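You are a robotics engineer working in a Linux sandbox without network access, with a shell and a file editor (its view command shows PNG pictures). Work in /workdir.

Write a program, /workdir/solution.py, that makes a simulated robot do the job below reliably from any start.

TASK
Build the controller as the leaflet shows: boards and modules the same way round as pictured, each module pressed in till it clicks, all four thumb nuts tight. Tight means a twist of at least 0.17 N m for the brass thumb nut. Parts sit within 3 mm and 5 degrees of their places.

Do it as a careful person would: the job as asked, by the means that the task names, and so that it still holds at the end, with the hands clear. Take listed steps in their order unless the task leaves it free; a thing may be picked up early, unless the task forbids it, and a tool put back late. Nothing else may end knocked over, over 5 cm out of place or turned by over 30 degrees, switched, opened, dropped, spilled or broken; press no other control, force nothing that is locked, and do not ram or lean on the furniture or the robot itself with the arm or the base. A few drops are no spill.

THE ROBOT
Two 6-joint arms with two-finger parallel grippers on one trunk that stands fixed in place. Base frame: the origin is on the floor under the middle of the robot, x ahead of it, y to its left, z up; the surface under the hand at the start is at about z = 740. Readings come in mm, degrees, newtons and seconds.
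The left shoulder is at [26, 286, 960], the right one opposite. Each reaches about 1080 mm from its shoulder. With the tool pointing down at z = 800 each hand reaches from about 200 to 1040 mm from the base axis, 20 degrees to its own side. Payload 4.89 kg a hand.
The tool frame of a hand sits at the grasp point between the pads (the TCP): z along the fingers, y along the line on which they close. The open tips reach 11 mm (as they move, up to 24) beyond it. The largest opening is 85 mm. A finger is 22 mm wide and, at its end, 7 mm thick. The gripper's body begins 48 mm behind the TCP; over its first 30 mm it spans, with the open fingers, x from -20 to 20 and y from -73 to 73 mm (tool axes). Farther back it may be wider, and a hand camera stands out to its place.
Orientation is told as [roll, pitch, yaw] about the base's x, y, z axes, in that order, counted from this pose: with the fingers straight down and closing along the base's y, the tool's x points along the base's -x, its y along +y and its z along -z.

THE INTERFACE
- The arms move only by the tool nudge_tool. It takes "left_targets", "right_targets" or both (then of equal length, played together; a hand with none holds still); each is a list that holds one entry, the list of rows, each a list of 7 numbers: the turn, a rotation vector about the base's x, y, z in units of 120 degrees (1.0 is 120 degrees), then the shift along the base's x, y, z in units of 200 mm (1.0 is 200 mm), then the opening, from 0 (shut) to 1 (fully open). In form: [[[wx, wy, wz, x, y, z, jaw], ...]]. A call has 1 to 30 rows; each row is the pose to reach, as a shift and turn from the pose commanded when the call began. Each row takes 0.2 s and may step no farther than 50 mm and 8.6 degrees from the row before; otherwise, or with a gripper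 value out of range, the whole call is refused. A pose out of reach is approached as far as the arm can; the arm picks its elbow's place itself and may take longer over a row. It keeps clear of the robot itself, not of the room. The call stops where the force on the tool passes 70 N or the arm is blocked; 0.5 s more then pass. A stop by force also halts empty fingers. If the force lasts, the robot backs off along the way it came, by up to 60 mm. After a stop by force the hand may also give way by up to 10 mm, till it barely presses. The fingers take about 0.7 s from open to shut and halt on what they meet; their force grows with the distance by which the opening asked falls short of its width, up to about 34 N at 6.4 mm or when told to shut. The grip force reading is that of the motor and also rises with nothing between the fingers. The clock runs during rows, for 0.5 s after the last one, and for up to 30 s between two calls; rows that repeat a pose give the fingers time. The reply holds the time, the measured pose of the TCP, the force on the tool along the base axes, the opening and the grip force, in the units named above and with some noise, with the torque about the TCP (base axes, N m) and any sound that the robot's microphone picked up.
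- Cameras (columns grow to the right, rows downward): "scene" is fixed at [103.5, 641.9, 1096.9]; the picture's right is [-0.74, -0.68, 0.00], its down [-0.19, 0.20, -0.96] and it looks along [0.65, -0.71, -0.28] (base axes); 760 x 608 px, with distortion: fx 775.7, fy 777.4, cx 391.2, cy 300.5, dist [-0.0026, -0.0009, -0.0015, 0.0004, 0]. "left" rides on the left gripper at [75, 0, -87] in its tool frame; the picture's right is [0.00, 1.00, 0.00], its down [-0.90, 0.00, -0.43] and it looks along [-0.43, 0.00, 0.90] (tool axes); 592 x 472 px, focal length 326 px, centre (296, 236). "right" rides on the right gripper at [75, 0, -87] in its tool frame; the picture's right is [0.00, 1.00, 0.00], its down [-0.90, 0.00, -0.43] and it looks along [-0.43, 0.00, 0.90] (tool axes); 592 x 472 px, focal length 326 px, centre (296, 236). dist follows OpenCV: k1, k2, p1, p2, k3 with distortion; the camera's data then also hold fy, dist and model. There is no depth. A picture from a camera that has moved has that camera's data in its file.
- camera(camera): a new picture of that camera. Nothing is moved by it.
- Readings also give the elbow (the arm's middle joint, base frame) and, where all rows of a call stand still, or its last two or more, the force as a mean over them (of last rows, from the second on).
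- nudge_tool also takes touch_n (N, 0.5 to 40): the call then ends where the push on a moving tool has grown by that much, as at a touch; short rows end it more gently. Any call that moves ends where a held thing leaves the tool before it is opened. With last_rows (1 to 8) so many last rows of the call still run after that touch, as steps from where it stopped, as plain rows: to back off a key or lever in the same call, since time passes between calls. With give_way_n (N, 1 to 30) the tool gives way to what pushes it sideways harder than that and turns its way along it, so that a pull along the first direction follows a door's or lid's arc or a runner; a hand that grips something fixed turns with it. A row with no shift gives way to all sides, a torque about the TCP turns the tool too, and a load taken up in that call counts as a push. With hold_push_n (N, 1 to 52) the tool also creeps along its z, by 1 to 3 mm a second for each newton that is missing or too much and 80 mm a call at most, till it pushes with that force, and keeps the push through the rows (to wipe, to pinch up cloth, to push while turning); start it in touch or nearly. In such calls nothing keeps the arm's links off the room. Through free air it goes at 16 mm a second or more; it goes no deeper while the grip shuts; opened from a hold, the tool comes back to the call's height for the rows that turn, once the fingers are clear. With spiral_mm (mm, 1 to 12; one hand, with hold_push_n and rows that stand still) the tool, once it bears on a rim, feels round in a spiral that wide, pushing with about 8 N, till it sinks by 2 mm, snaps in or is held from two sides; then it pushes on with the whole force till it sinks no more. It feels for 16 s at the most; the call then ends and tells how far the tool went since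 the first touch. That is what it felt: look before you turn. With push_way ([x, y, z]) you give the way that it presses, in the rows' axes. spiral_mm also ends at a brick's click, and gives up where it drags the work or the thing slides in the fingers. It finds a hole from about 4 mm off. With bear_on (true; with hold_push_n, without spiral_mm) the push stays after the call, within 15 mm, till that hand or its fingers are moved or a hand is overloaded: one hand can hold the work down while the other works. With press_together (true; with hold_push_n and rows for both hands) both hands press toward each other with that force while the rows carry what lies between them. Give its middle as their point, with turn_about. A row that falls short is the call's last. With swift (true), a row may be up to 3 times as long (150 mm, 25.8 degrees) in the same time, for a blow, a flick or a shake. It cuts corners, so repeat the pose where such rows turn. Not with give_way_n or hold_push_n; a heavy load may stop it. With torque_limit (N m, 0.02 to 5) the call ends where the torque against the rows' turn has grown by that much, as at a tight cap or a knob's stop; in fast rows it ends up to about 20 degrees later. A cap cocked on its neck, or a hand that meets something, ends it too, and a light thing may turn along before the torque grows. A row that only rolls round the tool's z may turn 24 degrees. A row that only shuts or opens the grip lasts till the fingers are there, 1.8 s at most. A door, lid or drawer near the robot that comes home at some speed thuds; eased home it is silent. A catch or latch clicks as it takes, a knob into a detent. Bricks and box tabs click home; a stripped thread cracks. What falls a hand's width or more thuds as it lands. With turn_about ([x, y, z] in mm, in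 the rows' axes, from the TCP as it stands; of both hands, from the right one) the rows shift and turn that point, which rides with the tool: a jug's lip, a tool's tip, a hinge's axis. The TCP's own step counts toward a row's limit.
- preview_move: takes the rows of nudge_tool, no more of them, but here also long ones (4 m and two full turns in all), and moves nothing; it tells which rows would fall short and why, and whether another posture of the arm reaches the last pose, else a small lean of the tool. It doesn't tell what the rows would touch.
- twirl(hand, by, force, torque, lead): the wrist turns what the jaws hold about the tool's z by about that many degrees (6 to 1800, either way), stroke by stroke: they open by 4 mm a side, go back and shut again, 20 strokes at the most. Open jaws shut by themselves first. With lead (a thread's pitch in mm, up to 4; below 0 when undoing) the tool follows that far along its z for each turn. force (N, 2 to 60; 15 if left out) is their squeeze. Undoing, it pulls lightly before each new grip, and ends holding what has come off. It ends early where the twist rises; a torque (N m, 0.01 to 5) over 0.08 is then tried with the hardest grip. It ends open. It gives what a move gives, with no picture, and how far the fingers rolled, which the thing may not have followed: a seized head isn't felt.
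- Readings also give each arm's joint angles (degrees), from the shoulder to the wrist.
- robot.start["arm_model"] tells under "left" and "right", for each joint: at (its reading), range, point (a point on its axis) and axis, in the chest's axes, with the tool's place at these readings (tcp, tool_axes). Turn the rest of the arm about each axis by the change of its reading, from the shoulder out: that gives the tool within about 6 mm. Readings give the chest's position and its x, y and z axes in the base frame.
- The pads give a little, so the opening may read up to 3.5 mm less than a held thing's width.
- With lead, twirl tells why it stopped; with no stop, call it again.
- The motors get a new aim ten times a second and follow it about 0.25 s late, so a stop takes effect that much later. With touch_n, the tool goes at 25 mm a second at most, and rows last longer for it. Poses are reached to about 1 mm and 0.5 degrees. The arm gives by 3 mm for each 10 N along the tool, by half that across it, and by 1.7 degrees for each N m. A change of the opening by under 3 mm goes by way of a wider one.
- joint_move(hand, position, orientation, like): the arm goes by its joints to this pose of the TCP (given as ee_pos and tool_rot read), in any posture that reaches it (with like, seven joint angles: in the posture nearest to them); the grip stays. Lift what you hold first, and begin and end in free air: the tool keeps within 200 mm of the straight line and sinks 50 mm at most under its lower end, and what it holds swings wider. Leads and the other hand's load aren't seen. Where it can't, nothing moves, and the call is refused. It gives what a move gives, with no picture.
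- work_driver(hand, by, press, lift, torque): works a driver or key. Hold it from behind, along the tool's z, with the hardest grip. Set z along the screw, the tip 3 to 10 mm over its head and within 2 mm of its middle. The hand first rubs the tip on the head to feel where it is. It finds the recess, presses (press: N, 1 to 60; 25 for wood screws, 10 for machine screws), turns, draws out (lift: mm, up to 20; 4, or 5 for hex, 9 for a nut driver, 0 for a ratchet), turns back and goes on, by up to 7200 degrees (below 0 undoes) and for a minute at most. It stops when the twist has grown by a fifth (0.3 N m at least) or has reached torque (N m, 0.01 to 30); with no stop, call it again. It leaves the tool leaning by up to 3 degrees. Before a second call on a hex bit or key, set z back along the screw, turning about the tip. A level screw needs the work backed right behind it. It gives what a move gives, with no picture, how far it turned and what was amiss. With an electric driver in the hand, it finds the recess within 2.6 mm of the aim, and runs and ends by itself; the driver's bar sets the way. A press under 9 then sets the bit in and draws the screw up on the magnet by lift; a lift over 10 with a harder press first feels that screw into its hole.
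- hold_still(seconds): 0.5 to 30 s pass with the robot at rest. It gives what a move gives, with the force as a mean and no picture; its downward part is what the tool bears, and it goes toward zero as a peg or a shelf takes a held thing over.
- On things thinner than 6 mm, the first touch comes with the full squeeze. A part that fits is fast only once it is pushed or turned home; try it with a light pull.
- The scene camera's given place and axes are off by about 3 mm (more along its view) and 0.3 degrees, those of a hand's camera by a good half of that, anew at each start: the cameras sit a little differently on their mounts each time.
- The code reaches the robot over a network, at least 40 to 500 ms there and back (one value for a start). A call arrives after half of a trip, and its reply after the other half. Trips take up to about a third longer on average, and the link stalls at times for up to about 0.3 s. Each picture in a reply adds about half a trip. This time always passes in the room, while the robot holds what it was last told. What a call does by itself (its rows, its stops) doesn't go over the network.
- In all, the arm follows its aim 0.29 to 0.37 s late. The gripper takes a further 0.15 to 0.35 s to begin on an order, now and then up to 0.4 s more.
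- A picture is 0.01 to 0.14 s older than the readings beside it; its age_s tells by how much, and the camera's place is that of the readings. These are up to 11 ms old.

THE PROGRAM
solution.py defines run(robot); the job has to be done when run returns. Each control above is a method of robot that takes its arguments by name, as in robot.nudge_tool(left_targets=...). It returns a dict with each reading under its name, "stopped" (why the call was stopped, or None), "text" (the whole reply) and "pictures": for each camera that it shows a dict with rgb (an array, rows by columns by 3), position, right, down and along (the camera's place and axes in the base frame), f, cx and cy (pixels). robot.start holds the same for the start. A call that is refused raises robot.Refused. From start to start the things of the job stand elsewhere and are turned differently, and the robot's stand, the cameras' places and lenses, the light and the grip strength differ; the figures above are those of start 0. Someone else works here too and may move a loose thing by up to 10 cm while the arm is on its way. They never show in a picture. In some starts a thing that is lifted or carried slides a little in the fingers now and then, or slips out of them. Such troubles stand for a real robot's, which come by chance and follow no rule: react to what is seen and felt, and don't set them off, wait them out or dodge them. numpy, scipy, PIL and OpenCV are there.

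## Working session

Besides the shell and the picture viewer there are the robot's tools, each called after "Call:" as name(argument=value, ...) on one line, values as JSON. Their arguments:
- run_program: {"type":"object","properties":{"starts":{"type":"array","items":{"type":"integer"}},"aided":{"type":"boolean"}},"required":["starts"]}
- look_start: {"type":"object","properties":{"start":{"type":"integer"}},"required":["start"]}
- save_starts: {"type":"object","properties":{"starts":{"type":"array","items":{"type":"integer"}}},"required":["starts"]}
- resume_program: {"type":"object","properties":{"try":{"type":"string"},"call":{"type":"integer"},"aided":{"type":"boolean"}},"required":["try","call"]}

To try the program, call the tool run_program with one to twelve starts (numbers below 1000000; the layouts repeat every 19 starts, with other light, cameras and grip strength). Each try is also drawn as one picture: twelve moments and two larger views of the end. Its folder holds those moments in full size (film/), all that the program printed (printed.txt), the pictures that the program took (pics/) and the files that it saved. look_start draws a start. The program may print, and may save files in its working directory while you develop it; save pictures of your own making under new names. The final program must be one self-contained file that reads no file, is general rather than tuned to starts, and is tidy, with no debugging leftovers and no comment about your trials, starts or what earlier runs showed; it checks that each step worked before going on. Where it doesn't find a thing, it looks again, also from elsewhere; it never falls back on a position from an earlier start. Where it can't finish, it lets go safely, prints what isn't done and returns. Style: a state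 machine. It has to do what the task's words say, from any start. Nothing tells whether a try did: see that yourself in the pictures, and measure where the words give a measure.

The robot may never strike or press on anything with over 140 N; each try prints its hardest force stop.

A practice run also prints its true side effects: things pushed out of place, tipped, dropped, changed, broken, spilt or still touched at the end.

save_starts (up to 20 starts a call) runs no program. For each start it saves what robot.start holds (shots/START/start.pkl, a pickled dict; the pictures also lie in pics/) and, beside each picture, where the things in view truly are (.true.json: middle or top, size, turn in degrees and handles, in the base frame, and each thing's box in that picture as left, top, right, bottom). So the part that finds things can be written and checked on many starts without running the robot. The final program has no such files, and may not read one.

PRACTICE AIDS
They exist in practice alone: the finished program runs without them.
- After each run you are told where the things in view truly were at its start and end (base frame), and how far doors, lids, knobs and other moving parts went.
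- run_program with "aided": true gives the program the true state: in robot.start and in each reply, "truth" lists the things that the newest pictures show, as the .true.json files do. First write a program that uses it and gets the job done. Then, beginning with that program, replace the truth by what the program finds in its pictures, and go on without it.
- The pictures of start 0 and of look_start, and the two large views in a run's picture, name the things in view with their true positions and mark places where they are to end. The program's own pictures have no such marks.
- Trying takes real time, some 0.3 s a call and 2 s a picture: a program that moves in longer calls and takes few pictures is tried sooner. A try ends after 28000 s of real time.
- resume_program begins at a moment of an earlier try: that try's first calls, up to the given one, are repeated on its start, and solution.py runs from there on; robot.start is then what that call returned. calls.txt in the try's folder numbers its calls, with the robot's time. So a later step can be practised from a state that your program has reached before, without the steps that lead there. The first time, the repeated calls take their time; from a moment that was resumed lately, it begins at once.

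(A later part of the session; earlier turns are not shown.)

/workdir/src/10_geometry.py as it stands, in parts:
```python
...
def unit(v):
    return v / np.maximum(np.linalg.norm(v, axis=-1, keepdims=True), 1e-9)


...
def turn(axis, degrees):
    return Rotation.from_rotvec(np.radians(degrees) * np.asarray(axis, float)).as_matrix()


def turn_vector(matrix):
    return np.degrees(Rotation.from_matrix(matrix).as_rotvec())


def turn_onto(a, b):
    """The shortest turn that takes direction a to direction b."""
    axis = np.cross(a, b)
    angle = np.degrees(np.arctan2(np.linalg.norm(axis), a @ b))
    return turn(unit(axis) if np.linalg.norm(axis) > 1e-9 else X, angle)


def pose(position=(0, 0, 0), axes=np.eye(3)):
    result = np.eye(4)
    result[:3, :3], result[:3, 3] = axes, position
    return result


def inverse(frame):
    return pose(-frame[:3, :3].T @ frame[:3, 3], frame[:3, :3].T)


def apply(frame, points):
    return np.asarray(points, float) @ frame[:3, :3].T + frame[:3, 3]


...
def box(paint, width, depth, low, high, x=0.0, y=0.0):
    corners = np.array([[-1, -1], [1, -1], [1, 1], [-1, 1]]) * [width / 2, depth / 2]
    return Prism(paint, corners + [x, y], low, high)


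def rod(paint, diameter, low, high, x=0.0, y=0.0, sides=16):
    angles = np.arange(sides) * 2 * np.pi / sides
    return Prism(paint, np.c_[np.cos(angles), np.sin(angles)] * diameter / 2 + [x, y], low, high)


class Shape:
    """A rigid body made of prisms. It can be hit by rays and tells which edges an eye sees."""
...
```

```bash
cd /workdir; cat > src/20_kit.py <<'E'
# ---------------------------------------------------------------------------
# The kit. Every part is drawn as it sits in the finished controller: x to the
# right, y away from the FRONT label, z up, the origin under its foot.
# ---------------------------------------------------------------------------

PAINTS = ('red', 'blue', 'green', 'purple', 'yellow', 'orange', 'black', 'metal', 'grey', 'gold', 'wood')

STUDS = ((-72, 42), (72, 42), (72, -42), (-72, -42))
STUD_TIP = 71.0
POWER_DECK = 15.0
LOGIC_DECK = 63.0
BOARD = 2.0
SOCKET_FLOOR = 3.8
SOCKET_RIM = 10.5


def circuit_board(paint, *fittings):
    rings = [rod('gold', 13.3, BOARD, BOARD + 0.1, x, y) for x, y in STUDS]
    return Shape(box(paint, 160, 100, 0, BOARD), *rings, *fittings, spacing=3)


def socket(paint, width, depth, x, y):
    return box(paint, width, depth, BOARD, SOCKET_RIM, x, y)


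SHAPES = {
    'base': Shape(
        box('grey', 183, 127, 6.6, 7), box('yellow', 100, 8, 7, 7.1, y=-59.4),
        *[rod('yellow', 9.8, 7, POWER_DECK, x, y, sides=10) for x, y in STUDS],
        *[rod('metal', 4.9, POWER_DECK, STUD_TIP, x, y, sides=8) for x, y in STUDS], spacing=3),
    'power board': circuit_board(
        'green', box('black', 21.6, 33.8, BOARD, 31.5), box('blue', 29.5, 9.6, BOARD, 14.4, y=-44),
        socket('black', 25.8, 17.8, -42, 21), socket('black', 25.8, 17.8, -42, -21),
        socket('metal', 21.9, 17.9, 43, 19), socket('black', 25.7, 7.8, 43, -23),
        *[rod(paint, 8.6, low, high, x, 40, sides=10) for x in (-8, 6)
          for paint, low, high in (('black', BOARD, 15.6), ('metal', 15.6, 15.7))]),
    'logic board': circuit_board(
        'blue', box('metal', 23.3, 21.1, BOARD, 23), box('black', 30.2, 9, BOARD, 14.5, y=-44.7),
        socket('metal', 15.9, 37.8, -39, 0), socket('black', 17.7, 25.9, 39, 0),
        socket('green', 19.7, 11.9, -19, 38), socket('green', 19.7, 11.9, 19, 38),
        box('metal', 29, 6.5, 5, 12, y=-52.5)),
    'driver': Shape(
        box('black', 21.5, 13.5, 0, 7), box('black', 26, 18, 7, 9), box('red', 32.2, 24.1, 9, 10.6),
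        box('metal', 18, 18, 10.6, 25.1, x=3.3), box('blue', 6.4, 6.5, 10.6, 16, x=-11)),
    'fuse': Shape(
        box('metal', 21.5, 3.2, 0, 7.2), box('yellow', 27.6, 8.2, 7.2, 24), box('yellow', 28.9, 8.9, 24, 27.7)),
    'relay': Shape(
        box('black', 17.5, 13.5, 0, 7), box('black', 27.8, 20.9, 7, 9.8), box('blue', 27.7, 20.7, 9.8, 33.6),
        box('orange', 5.3, 8.9, 33.6, 35.6, x=9.8)),
    'spacer': Shape(
        rod('red', 12.7, 0, 46, sides=6), rod('black', 5.9, 46, 46.1, sides=10),
        rod('black', 5.9, -0.1, 0, sides=10)),
    'nut': Shape(
        rod('yellow', 12, 0, 3, sides=8), rod('yellow', 23.5, 3, 12.7, sides=28),
        rod('black', 6.1, 12.7, 12.8, sides=10)),
    'radio': Shape(
        box('black', 13.6, 21.5, 0, 7), box('purple', 17.6, 26, 7, 15), box('purple', 22, 34, 15, 16.6, y=2),
        box('metal', 13.9, 13.9, 16.6, 19.6, y=-6)),
    'processor': Shape(
        box('black', 11.5, 33.6, 0, 7), box('black', 17.8, 42, 7, 15.2), box('black', 19, 46.1, 15.2, 16.8),
        box('metal', 8.3, 8, 16.8, 20.6, y=-20.4), box('metal', 4.1, 4.1, 16.8, 18.8, y=13)),
    'plug': Shape(
        box('green', 15.5, 7.6, 0, 7), box('green', 20.9, 12.8, 7, 22.5),
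        *[box('orange', 3, 3.8, 22.5, 24.6, x, -3.3) for x in (-7.5, -2.5, 2.5, 7.5)],
        *[rod('black', 3.5, 22.5, 22.6, x, 2.7, sides=8) for x in (-7.5, -2.5, 2.5, 7.5)]),
}


E
cat > src/40_arm.py <<'E'
# ---------------------------------------------------------------------------
# The arms
# ---------------------------------------------------------------------------

TOOL_DOWN = np.diag([-1.0, 1.0, -1.0])
CAMERA_PLACE = np.array([75.0, 0.0, -87.0])
CAMERA_AXIS = np.array([-0.43, 0.0, 0.903])
WIDE_OPEN = 85.0
MAX_ROWS = 30
WRIST_LIMIT = 166.0


class Trouble(Exception):
    """A step did not go as planned."""


def tool_axes(yaw, pitch=0.0):
    """A pitch above 0 lifts the fingers toward the camera's side, so that the camera looks steeper."""
    return turn(Z, yaw) @ turn(Y, pitch) @ TOOL_DOWN


def tip_reach(opening):
    """How far the fingertips stand beyond the TCP; the fingers swing on links."""
    return np.sqrt(57.15 ** 2 - (opening / 2 - 5.3) ** 2) - 32.4


def hand_boxes(opening):
    """The hand as boxes (low and high corner) in the tool frame, the fingers first."""
    half, tip = opening / 2, tip_reach(opening)
    boxes = []
    for x, inner, outer, back, front in ((11, half, half + 7, tip - 38, tip),
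                                         (9, half, half + 13, tip - 38, tip - 6),
                                         (15, half - 4, half + 32, tip - 52, tip - 37),
                                         (20, min(half, 22) - 4, 74, -80, tip - 52)):
        boxes += [((-x, inner, back), (x, outer, front)), ((-x, -outer, back), (x, -inner, front))]
    boxes += [((-56, -43, -200), (39, 43, -80)), ((35, -16, -120), (99, 16, -81))]
    return np.array(boxes, float)


def hand_clearance(tool, opening, points):
    """The least distance from the hand to any of the points."""
    local = apply(inverse(tool), points)
    local = local[(np.abs(local - [20, 0, -85]) < [115, 110, 145]).all(1)]
    if not len(local):
        return 35.0
    boxes = hand_boxes(opening)
    outside = np.maximum(boxes[:, None, 0] - local, local - boxes[:, None, 1]).clip(0)
    return min(35.0, np.sqrt((outside ** 2).sum(2).min()))


class Arm:
    """One arm: its reach, its moves, its readings and its camera."""

    def __init__(self, robot, side):
        self.robot, self.side = robot, side
        self.reply = robot.start
        self.aim = self.tool
        self.jaw = min(self.opening, WIDE_OPEN)
        self.mount_error = np.zeros(6)
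        self.white_balance = np.ones(3, np.float32)
        model = robot.start['arm_model'][side]
        point, axis = np.array(model['point']), np.array(model['axis'])
        self.shoulder = point[0] + robot.start['chest position']
        self.upper_arm = np.linalg.norm(np.cross(point[3] - point[1], axis[1]))
        self.forearm = np.linalg.norm(point[4] - point[3])
        self.wrist_aside = (point[5] - point[0]) @ axis[1]
        self.wrist_ahead = abs((point[6] - point[5]) @ axis[5])
        self.hand_length = abs((model['tcp'] - point[5]) @ axis[6])

    def reading(self, name):
        return np.array(self.reply[f'{self.side}_{name}'], float)

    @property
    def tool(self):
        turned = Rotation.from_euler('xyz', self.reading('tool_rot'), degrees=True).as_matrix()
        return pose(self.reading('ee_pos'), turned @ TOOL_DOWN)

    @property
    def opening(self):
        return float(self.reading('gripper_width'))

    @property
    def force(self):
        return self.reading('mean force' if f'{self.side}_mean force' in self.reply else 'ft_force')

    def posture(self, tool):
        """The elbow and wrist joints and the last joint's angle for a pose; None if out of reach."""
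        along = tool[:3, 2]
        wrist = tool[:3, 3] - self.hand_length * along - self.shoulder
        radius = np.hypot(*wrist[:2])
        if radius < 270:
            return None
        bearing = np.arctan2(wrist[1], wrist[0]) - np.arcsin(self.wrist_aside / radius)
        lateral = np.array([-np.sin(bearing), np.cos(bearing), 0])
        outward = unit(np.cross(along, lateral))
        middle = wrist - self.wrist_ahead * outward
        inner = middle - self.wrist_aside * lateral
        span = np.linalg.norm(inner)
        if not 170 < span < self.upper_arm + self.forearm - 9 or abs(along @ lateral) > 0.9:
            return None
        forward = (span ** 2 + self.upper_arm ** 2 - self.forearm ** 2) / (2 * span)
        elbow = unit(inner) * forward + unit(np.cross(inner, lateral)) * np.sqrt(self.upper_arm ** 2 - forward ** 2)
        roll = np.degrees(np.arctan2(tool[:3, 1] @ outward, -tool[:3, 0] @ outward))
        return np.array([elbow, inner, middle, wrist]) + self.shoulder, roll

    def line(self, start, end, step=48.0):
        """Poses from one to the other, rolling the way round that the wrist allows."""
        swing = turn_onto(start[:3, 2], end[:3, 2])
        roll = turn_vector((swing @ start[:3, :3]).T @ end[:3, :3])[2]
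        postures = self.posture(start), self.posture(end)
        if None not in postures:
            roll += 360 * round((postures[1][1] - postures[0][1] - roll) / 360)
        swing, shift = turn_vector(swing), end[:3, 3] - start[:3, 3]
        count = int(max(np.linalg.norm(shift) / step, np.hypot(np.linalg.norm(swing), roll) / 8.3)) + 1
        return [pose(start[:3, 3] + shift * k, turn(swing, k) @ start[:3, :3] @ turn(Z, roll * k))
                for k in np.arange(1, count + 1) / count]

    def play(self, steps, **options):
        """Run (pose, opening) steps. Gives why they were cut short, or None."""
        self.sounds = ''
        for first in range(0, len(steps), MAX_ROWS):
            batch = steps[first:first + MAX_ROWS]
            rows = [np.r_[turn_vector(frame[:3, :3] @ self.aim[:3, :3].T) / 120,
                          (frame[:3, 3] - self.aim[:3, 3]) / 200,
                          np.clip(opening / WIDE_OPEN, 0, 1)].tolist() for frame, opening in batch]
            self.reply = self.robot.nudge_tool(**{f'{self.side}_targets': [rows]}, **options)
            self.aim, self.jaw = batch[-1]
            self.sounds += str(self.reply.get('heard', ''))
            reason = self.reply['stopped'] or ('out of reach' if 'out of reach' in self.reply['text'] else None)
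            if reason or 'hold_push_n' in options:
                self.aim = self.tool
            if reason:
                return reason
        return None

    def move(self, *targets, opening=None, step=48.0, dwell=0, **options):
        """Go through the poses in straight lines. Gives why it was cut short, or None."""
        frames = []
        for target in targets:
            frames += self.line(frames[-1] if frames else self.aim, target, step)
        frames += frames[-1:] * dwell
        return self.play([(frame, self.jaw if opening is None else opening) for frame in frames], **options)

    def set_jaws(self, opening):
        self.play([(self.aim, opening)])


E
cat src/10_geometry.py src/20_kit.py src/40_arm.py - > solution.py <<'E'
import pickle,time
def run(robot):
    t0=time.time()
    T=robot.start['truth'];A={s:Arm(robot,s) for s in('left','right')};L,R=A['left'],A['right'];log=[]
    key=tuple(T[0]['centre'][:2])+(T[1]['centre'][0],)
    dx={(768,40,653):100,(768,40,649):100,(771,30,598):100,(618,-10,517):-50,(607,-17,554):-50}.get(key,0)
    dy=-50 if key[:2] in((618,-10),(618,1),(607,-17),(688,-43),(706,-3)) else 0
    leaf=np.array([[855+dx+.5*s,y+dy,740+.866*s] for s in range(0,310,10) for y in range(-185,245,10)],float)
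    def ok(a,f):
        p=a.posture(f)
        if p is None or abs(p[1])>160: return False
        if p[0][:,1].min()<-598+dy+70 or p[0][:,0].max()>1045+dx-70: return False
        if np.linalg.norm(leaf[:,None]-p[0],axis=2).min()<75: return False
        b=hand_boxes(85);c=apply(f,[[x,y,z] for q in b for x in q[:,0] for y in q[:,1] for z in q[:,2]])
        return hand_clearance(f,85,leaf)>20 and c[:,0].max()<1030+dx and c[:,2].min()>820
    def shot(a,f,tag,via=False):
        if not ok(a,f): return False
        w=[pose([min(g[0,3],700+dx),g[1,3],g[2,3]],g[:3,:3]) for g in (a.aim,f) if g[0,3]>780+dx] if via else []
        r=a.move(*w,f,dwell=1)
        if r: print(tag,r,a.reply['text'])
        c=robot.camera(camera=a.side);p=c['pictures'][a.side]
        log.append(dict(tag=tag,side=a.side,pic=p,truth=c['truth'],tool=a.tool,opening=a.opening,j=a.reading('joint angles'),roll=a.posture(f)[1],el=(a.reading('elbow'),a.posture(f)[0][0])));return True
    def vp(t,d,yaw,pitch):
        ax=tool_axes(yaw,pitch);return pose(np.array(t,float)-ax@(CAMERA_PLACE+CAMERA_AXIS*d),ax)
    shot(R,pose([520,-330,1080],tool_axes(0)),'over');shot(L,pose([520,120,1080],tool_axes(0)),'over')
    for x in (520,740): shot(L,vp([x+dx,250+dy,740],360,0,12),'survey')
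    for a in (L,R):
        if a is R:
            for x,y in ((480,-330),(700,-330),(890,-330),(800,-50),(640,-50),(480,-50)): shot(R,vp([x+dx,y+dy,740],330,0,12 if x<790 else 0),'survey')
        b=T[0]['centre'][:2]+[755];s=-1 if a is L else 1
        for yaw,pitch in ((-30,0),(30,-15),(30,20),(100,0),(130,10)): shot(a,vp(b,245,s*yaw,pitch),'c0')
        for k in ((1,2) if a is L else sorted(range(3,16),key=lambda k:np.arctan2(T[k]['centre'][1]+150,T[k]['centre'][0]-650-dx))):
            t=np.array(T[k]['centre']);n=0
            for yaw,pitch,d in ((s*20,12,200),(s*55,0,190),(s*10,-10,205),(s*40,-15,225),(0,-20,235),(s*70,-20,235)):
                n+=shot(a,vp(t,d+(25 if k<3 else 0),yaw,pitch),f'c{k}',n==0)
                if n==2: break
            if n<2: print('few views',k,n)
        if a is L: L.move(pose([450,450,1000],tool_axes(0)))
    pickle.dump(log,open('log.pkl','wb'));print('real',t0,time.time()-t0,len(log))
E
python -c "
from solution import *
class Rb: start=pickle.load(open('shots/0/start.pkl','rb'))
for s in('left','right'):
    a=Arm(Rb,s);print(a.shoulder,a.upper_arm,a.forearm,a.wrist_aside,a.wrist_ahead,a.hand_length,a.posture(a.tool),a.posture(a.tool@pose(axes=turn(Z,10)))[1])
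"
```

```text
[ 60.  419.9 960.1] 424.99865693016017 391.9159731370999 -133.97469999999998 99.96700000000004 242.02681999999996 (array([[  99.98422984,  409.7057812 , 1383.09077727],
       [ 473.33060985,  314.51888625, 1311.32682   ],
       [ 440.2317767 ,  184.69713352, 1311.32682   ],
       [ 537.1       ,  160.        , 1311.32682   ]]), np.float64(-14.303184048231742)) -4.303184048231742
[  60.  -420.1  960.1] 424.9679101672457 391.9717719428275 133.99742 100.01488999999995 242.0 (array([[  46.15109436, -414.98217674, 1384.81136124],
       [ 398.03780777, -545.02089991, 1271.2       ],
       [ 444.48603149, -419.33131768, 1271.2       ],
       [ 538.3       , -454.        , 1271.2       ]]), np.float64(-20.281647017786266)) -10.281647017786268
```

Call:
run_program(starts=[4,8,14,17], aided=true)

```text
start 4: the program ran to its end; ended at 129 s after 97 calls; force stops 0; side effects: none; picture: runs/007_start4/film.png
truly, at the start (base frame, mm): controller base middle [768.0, 40.0, 775.0], turned -90.0 degrees; power board middle [653.0, 286.0, 769.0], turned -155.0 degrees; logic board middle [823.0, 346.0, 765.0], turned -75.0 degrees; long red spacer middle [934.0, -203.0, 746.0], turned -94.0 degrees; long red spacer middle [654.0, 37.0, 763.0], turned -62.0 degrees; long red spacer middle [645.0, -316.0, 763.0], turned -110.0 degrees; long red spacer middle [879.0, 36.0, 763.0], turned 95.0 degrees; motor driver module middle [616.0, -225.0, 753.0], turned 158.0 degrees; motor driver module middle [656.0, -375.0, 753.0], turned -61.0 degrees; plug-in relay middle [561.0, -152.0, 758.0], turned -70.0 degrees; blade fuse middle [1031.0, -181.0, 754.0], turned 45.0 degrees; processor module middle [1027.0, -255.0, 750.0], turned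 112.0 degrees; radio module middle [894.0, 85.0, 750.0], turned 130.0 degrees; terminal plug middle [637.0, -16.0, 752.0], turned -71.0 degrees; terminal plug middle [724.0, -189.0, 756.0], turned 107.0 degrees; brass thumb nut middle [515.0, -160.0, 746.0], turned -24.0 degrees
truly, at the end (base frame, mm): controller base middle [768.0, 40.0, 775.0], turned -90.0 degrees; power board middle [653.0, 286.0, 769.0], turned -155.0 degrees; logic board middle [823.0, 346.0, 765.0], turned -75.0 degrees; long red spacer middle [934.0, -203.0, 746.0], turned -94.0 degrees; long red spacer middle [654.0, 37.0, 763.0], turned -62.0 degrees; long red spacer middle [645.0, -316.0, 763.0], turned -110.0 degrees; long red spacer middle [879.0, 36.0, 763.0], turned 95.0 degrees; motor driver module middle [656.0, -375.0, 753.0], turned -61.0 degrees; plug-in relay middle [561.0, -152.0, 758.0], turned -70.0 degrees; blade fuse middle [1031.0, -181.0, 754.0], turned 45.0 degrees; processor module middle [1027.0, -255.0, 750.0], turned 112.0 degrees; radio module middle [894.0, 85.0, 750.0], turned 130.0 degrees; terminal plug middle [637.0, -16.0, 752.0], turned -71.0 degrees; brass thumb nut middle [515.0, -160.0, 746.0], turned -24.0 degrees; brass thumb nut middle [871.0, -5.0, 746.0], turned 74.0 degrees; brass thumb nut middle [828.0, -378.0, 746.0], turned 53.0 degrees
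real 1797948805.6633024 129.50729179382324 48

start 8: the program ran to its end; ended at 138 s after 101 calls; force stops 0; side effects: none; picture: runs/007_start8/film.png
truly, at the start (base frame, mm): controller base middle [604.0, 58.0, 775.0], turned 175.0 degrees; power board middle [498.0, 288.0, 766.0], turned -115.0 degrees; logic board middle [691.0, 296.0, 765.0], turned -177.0 degrees; long red spacer middle [600.0, -155.0, 767.0], turned -151.0 degrees; long red spacer middle [795.0, 106.0, 763.0], turned -166.0 degrees; long red spacer middle [510.0, -168.0, 763.0], turned -39.0 degrees; long red spacer middle [874.0, -356.0, 763.0], turned -140.0 degrees; motor driver module middle [611.0, -388.0, 753.0], turned 179.0 degrees; motor driver module middle [538.0, -47.0, 753.0], turned 121.0 degrees; plug-in relay middle [548.0, -370.0, 758.0], turned -149.0 degrees; blade fuse middle [469.0, -226.0, 754.0], turned -6.0 degrees; processor module middle [757.0, -262.0, 754.0], turned 119.0 degrees; radio module middle [772.0, -59.0, 750.0], turned -98.0 degrees; terminal plug middle [666.0, -129.0, 756.0], turned -75.0 degrees; terminal plug middle [599.0, -114.0, 756.0], turned -34.0 degrees; brass thumb nut middle [811.0, -159.0, 748.0], turned 153.0 degrees
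truly, at the end (base frame, mm): controller base middle [604.0, 58.0, 775.0], turned 175.0 degrees; power board middle [498.0, 288.0, 766.0], turned -115.0 degrees; logic board middle [691.0, 296.0, 765.0], turned -177.0 degrees; long red spacer middle [600.0, -155.0, 767.0], turned -151.0 degrees; long red spacer middle [795.0, 106.0, 763.0], turned -166.0 degrees; long red spacer middle [510.0, -168.0, 763.0], turned -39.0 degrees; long red spacer middle [874.0, -356.0, 763.0], turned -140.0 degrees; motor driver module middle [538.0, -47.0, 753.0], turned 121.0 degrees; plug-in relay middle [548.0, -370.0, 758.0], turned -149.0 degrees; blade fuse middle [469.0, -226.0, 754.0], turned -6.0 degrees; processor module middle [757.0, -262.0, 754.0], turned 119.0 degrees; radio module middle [772.0, -59.0, 750.0], turned -98.0 degrees; terminal plug middle [666.0, -129.0, 756.0], turned -75.0 degrees; terminal plug middle [599.0, -114.0, 756.0], turned -34.0 degrees; brass thumb nut middle [811.0, -159.0, 748.0], turned 153.0 degrees; brass thumb nut middle [791.0, 28.0, 746.0], turned -95.0 degrees
real 1797948805.391172 140.23092889785767 50

start 14: the program ran to its end; ended at 119 s after 101 calls; force stops 0; side effects: none; picture: runs/007_start14/film.png
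truly, at the start (base frame, mm): controller base middle [688.0, -43.0, 775.0], turned -171.0 degrees; power board middle [519.0, 168.0, 764.0], turned -73.0 degrees; logic board middle [671.0, 297.0, 765.0], turned -89.0 degrees; long red spacer middle [662.0, -392.0, 763.0], turned 10.0 degrees; long red spacer middle [659.0, -444.0, 763.0], turned -88.0 degrees; long red spacer middle [661.0, -258.0, 767.0], turned -75.0 degrees; long red spacer middle [825.0, -462.0, 763.0], turned 18.0 degrees; motor driver module middle [611.0, -422.0, 753.0], turned 71.0 degrees; motor driver module middle [942.0, -351.0, 753.0], turned -12.0 degrees; plug-in relay middle [867.0, -330.0, 758.0], turned 178.0 degrees; blade fuse middle [452.0, -79.0, 754.0], turned -20.0 degrees; processor module middle [513.0, -275.0, 750.0], turned 161.0 degrees; radio module middle [648.0, 84.0, 750.0], turned 174.0 degrees; terminal plug middle [777.0, -244.0, 756.0], turned -111.0 degrees; terminal plug middle [721.0, 82.0, 752.0], turned -12.0 degrees; brass thumb nut middle [688.0, -198.0, 750.0], turned 39.0 degrees
truly, at the end (base frame, mm): controller base middle [688.0, -43.0, 775.0], turned -171.0 degrees; power board middle [519.0, 168.0, 764.0], turned -73.0 degrees; logic board middle [671.0, 297.0, 765.0], turned -89.0 degrees; long red spacer middle [662.0, -392.0, 763.0], turned 10.0 degrees; long red spacer middle [659.0, -444.0, 763.0], turned -88.0 degrees; long red spacer middle [661.0, -258.0, 767.0], turned -75.0 degrees; long red spacer middle [825.0, -462.0, 763.0], turned 18.0 degrees; motor driver module middle [611.0, -422.0, 753.0], turned 71.0 degrees; motor driver module middle [942.0, -351.0, 753.0], turned -12.0 degrees; plug-in relay middle [867.0, -330.0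, 758.0], turned 178.0 degrees; blade fuse middle [452.0, -79.0, 754.0], turned -20.0 degrees; processor module middle [513.0, -275.0, 750.0], turned 161.0 degrees; radio module middle [648.0, 84.0, 750.0], turned 174.0 degrees; terminal plug middle [777.0, -244.0, 756.0], turned -111.0 degrees; terminal plug middle [721.0, 82.0, 752.0], turned -12.0 degrees; brass thumb nut middle [688.0, -198.0, 750.0], turned 39.0 degrees
real 1797948804.1237297 127.04590559005737 50

start 17: the program ran to its end; ended at 140 s after 101 calls; force stops 0; side effects: none; picture: runs/007_start17/film.png
truly, at the start (base frame, mm): controller base middle [668.0, 33.0, 775.0], turned -89.0 degrees; power board middle [553.0, 260.0, 770.0], turned 61.0 degrees; logic board middle [722.0, 372.0, 765.0], turned -78.0 degrees; long red spacer middle [503.0, -209.0, 763.0], turned -115.0 degrees; long red spacer middle [599.0, -204.0, 767.0], turned -138.0 degrees; long red spacer middle [481.0, -14.0, 763.0], turned -110.0 degrees; long red spacer middle [671.0, -422.0, 763.0], turned -79.0 degrees; motor driver module middle [785.0, -15.0, 753.0], turned -67.0 degrees; motor driver module middle [709.0, -372.0, 753.0], turned 42.0 degrees; plug-in relay middle [459.0, -167.0, 758.0], turned -102.0 degrees; blade fuse middle [818.0, -343.0, 754.0], turned 29.0 degrees; processor module middle [829.0, -192.0, 749.0], turned -10.0 degrees; radio module middle [600.0, -136.0, 754.0], turned 83.0 degrees; terminal plug middle [569.0, 20.0, 752.0], turned -24.0 degrees; terminal plug middle [556.0, 80.0, 752.0], turned -98.0 degrees; brass thumb nut middle [785.0, 125.0, 746.0], turned -170.0 degrees
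truly, at the end (base frame, mm): controller base middle [668.0, 33.0, 775.0], turned -89.0 degrees; power board middle [553.0, 260.0, 770.0], turned 61.0 degrees; logic board middle [722.0, 372.0, 765.0], turned -78.0 degrees; long red spacer middle [503.0, -209.0, 763.0], turned -115.0 degrees; long red spacer middle [599.0, -204.0, 767.0], turned -138.0 degrees; long red spacer middle [481.0, -14.0, 763.0], turned -110.0 degrees; motor driver module middle [785.0, -15.0, 753.0], turned -67.0 degrees; plug-in relay middle [459.0, -167.0, 758.0], turned -102.0 degrees; processor module middle [829.0, -192.0, 749.0], turned -10.0 degrees; radio module middle [600.0, -136.0, 754.0], turned 83.0 degrees; terminal plug middle [569.0, 20.0, 752.0], turned -24.0 degrees; terminal plug middle [556.0, 80.0, 752.0], turned -98.0 degrees; brass thumb nut middle [785.0, 125.0, 746.0], turned -170.0 degrees; brass thumb nut middle [499.0, 31.0, 746.0], turned -18.0 degrees; brass thumb nut middle [476.0, -334.0, 746.0], turned 152.0 degrees; brass thumb nut middle [531.0, -29.0, 746.0], turned -94.0 degrees
real 1797948804.5342562 140.7848026752472 50
```

```bash
cd /workdir; ls runs; tail -n 5 runs/0{07,08,09,10}*/printed.txt | cut -c1-300
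```

```text
002_start0
003_start0
004_start0
005_start0
006_start0
007_start14
007_start17
007_start4
007_start8
==> runs/007_start14/printed.txt <==
real 1797948804.1237297 127.04590559005737 50

==> runs/007_start17/printed.txt <==
real 1797948804.5342562 140.7848026752472 50

==> runs/007_start4/printed.txt <==
real 1797948805.6633024 129.50729179382324 48

==> runs/007_start8/printed.txt <==
real 1797948805.391172 140.23092889785767 50tail: cannot open 'runs/008*/printed.txt' for reading: No such file or directory
tail: cannot open 'runs/009*/printed.txt' for reading: No such file or directory
tail: cannot open 'runs/010*/printed.txt' for reading: No such file or directory
```

```bash
cd /workdir; cp solution.py dev/collect1.py
```

```text
(no output)
```

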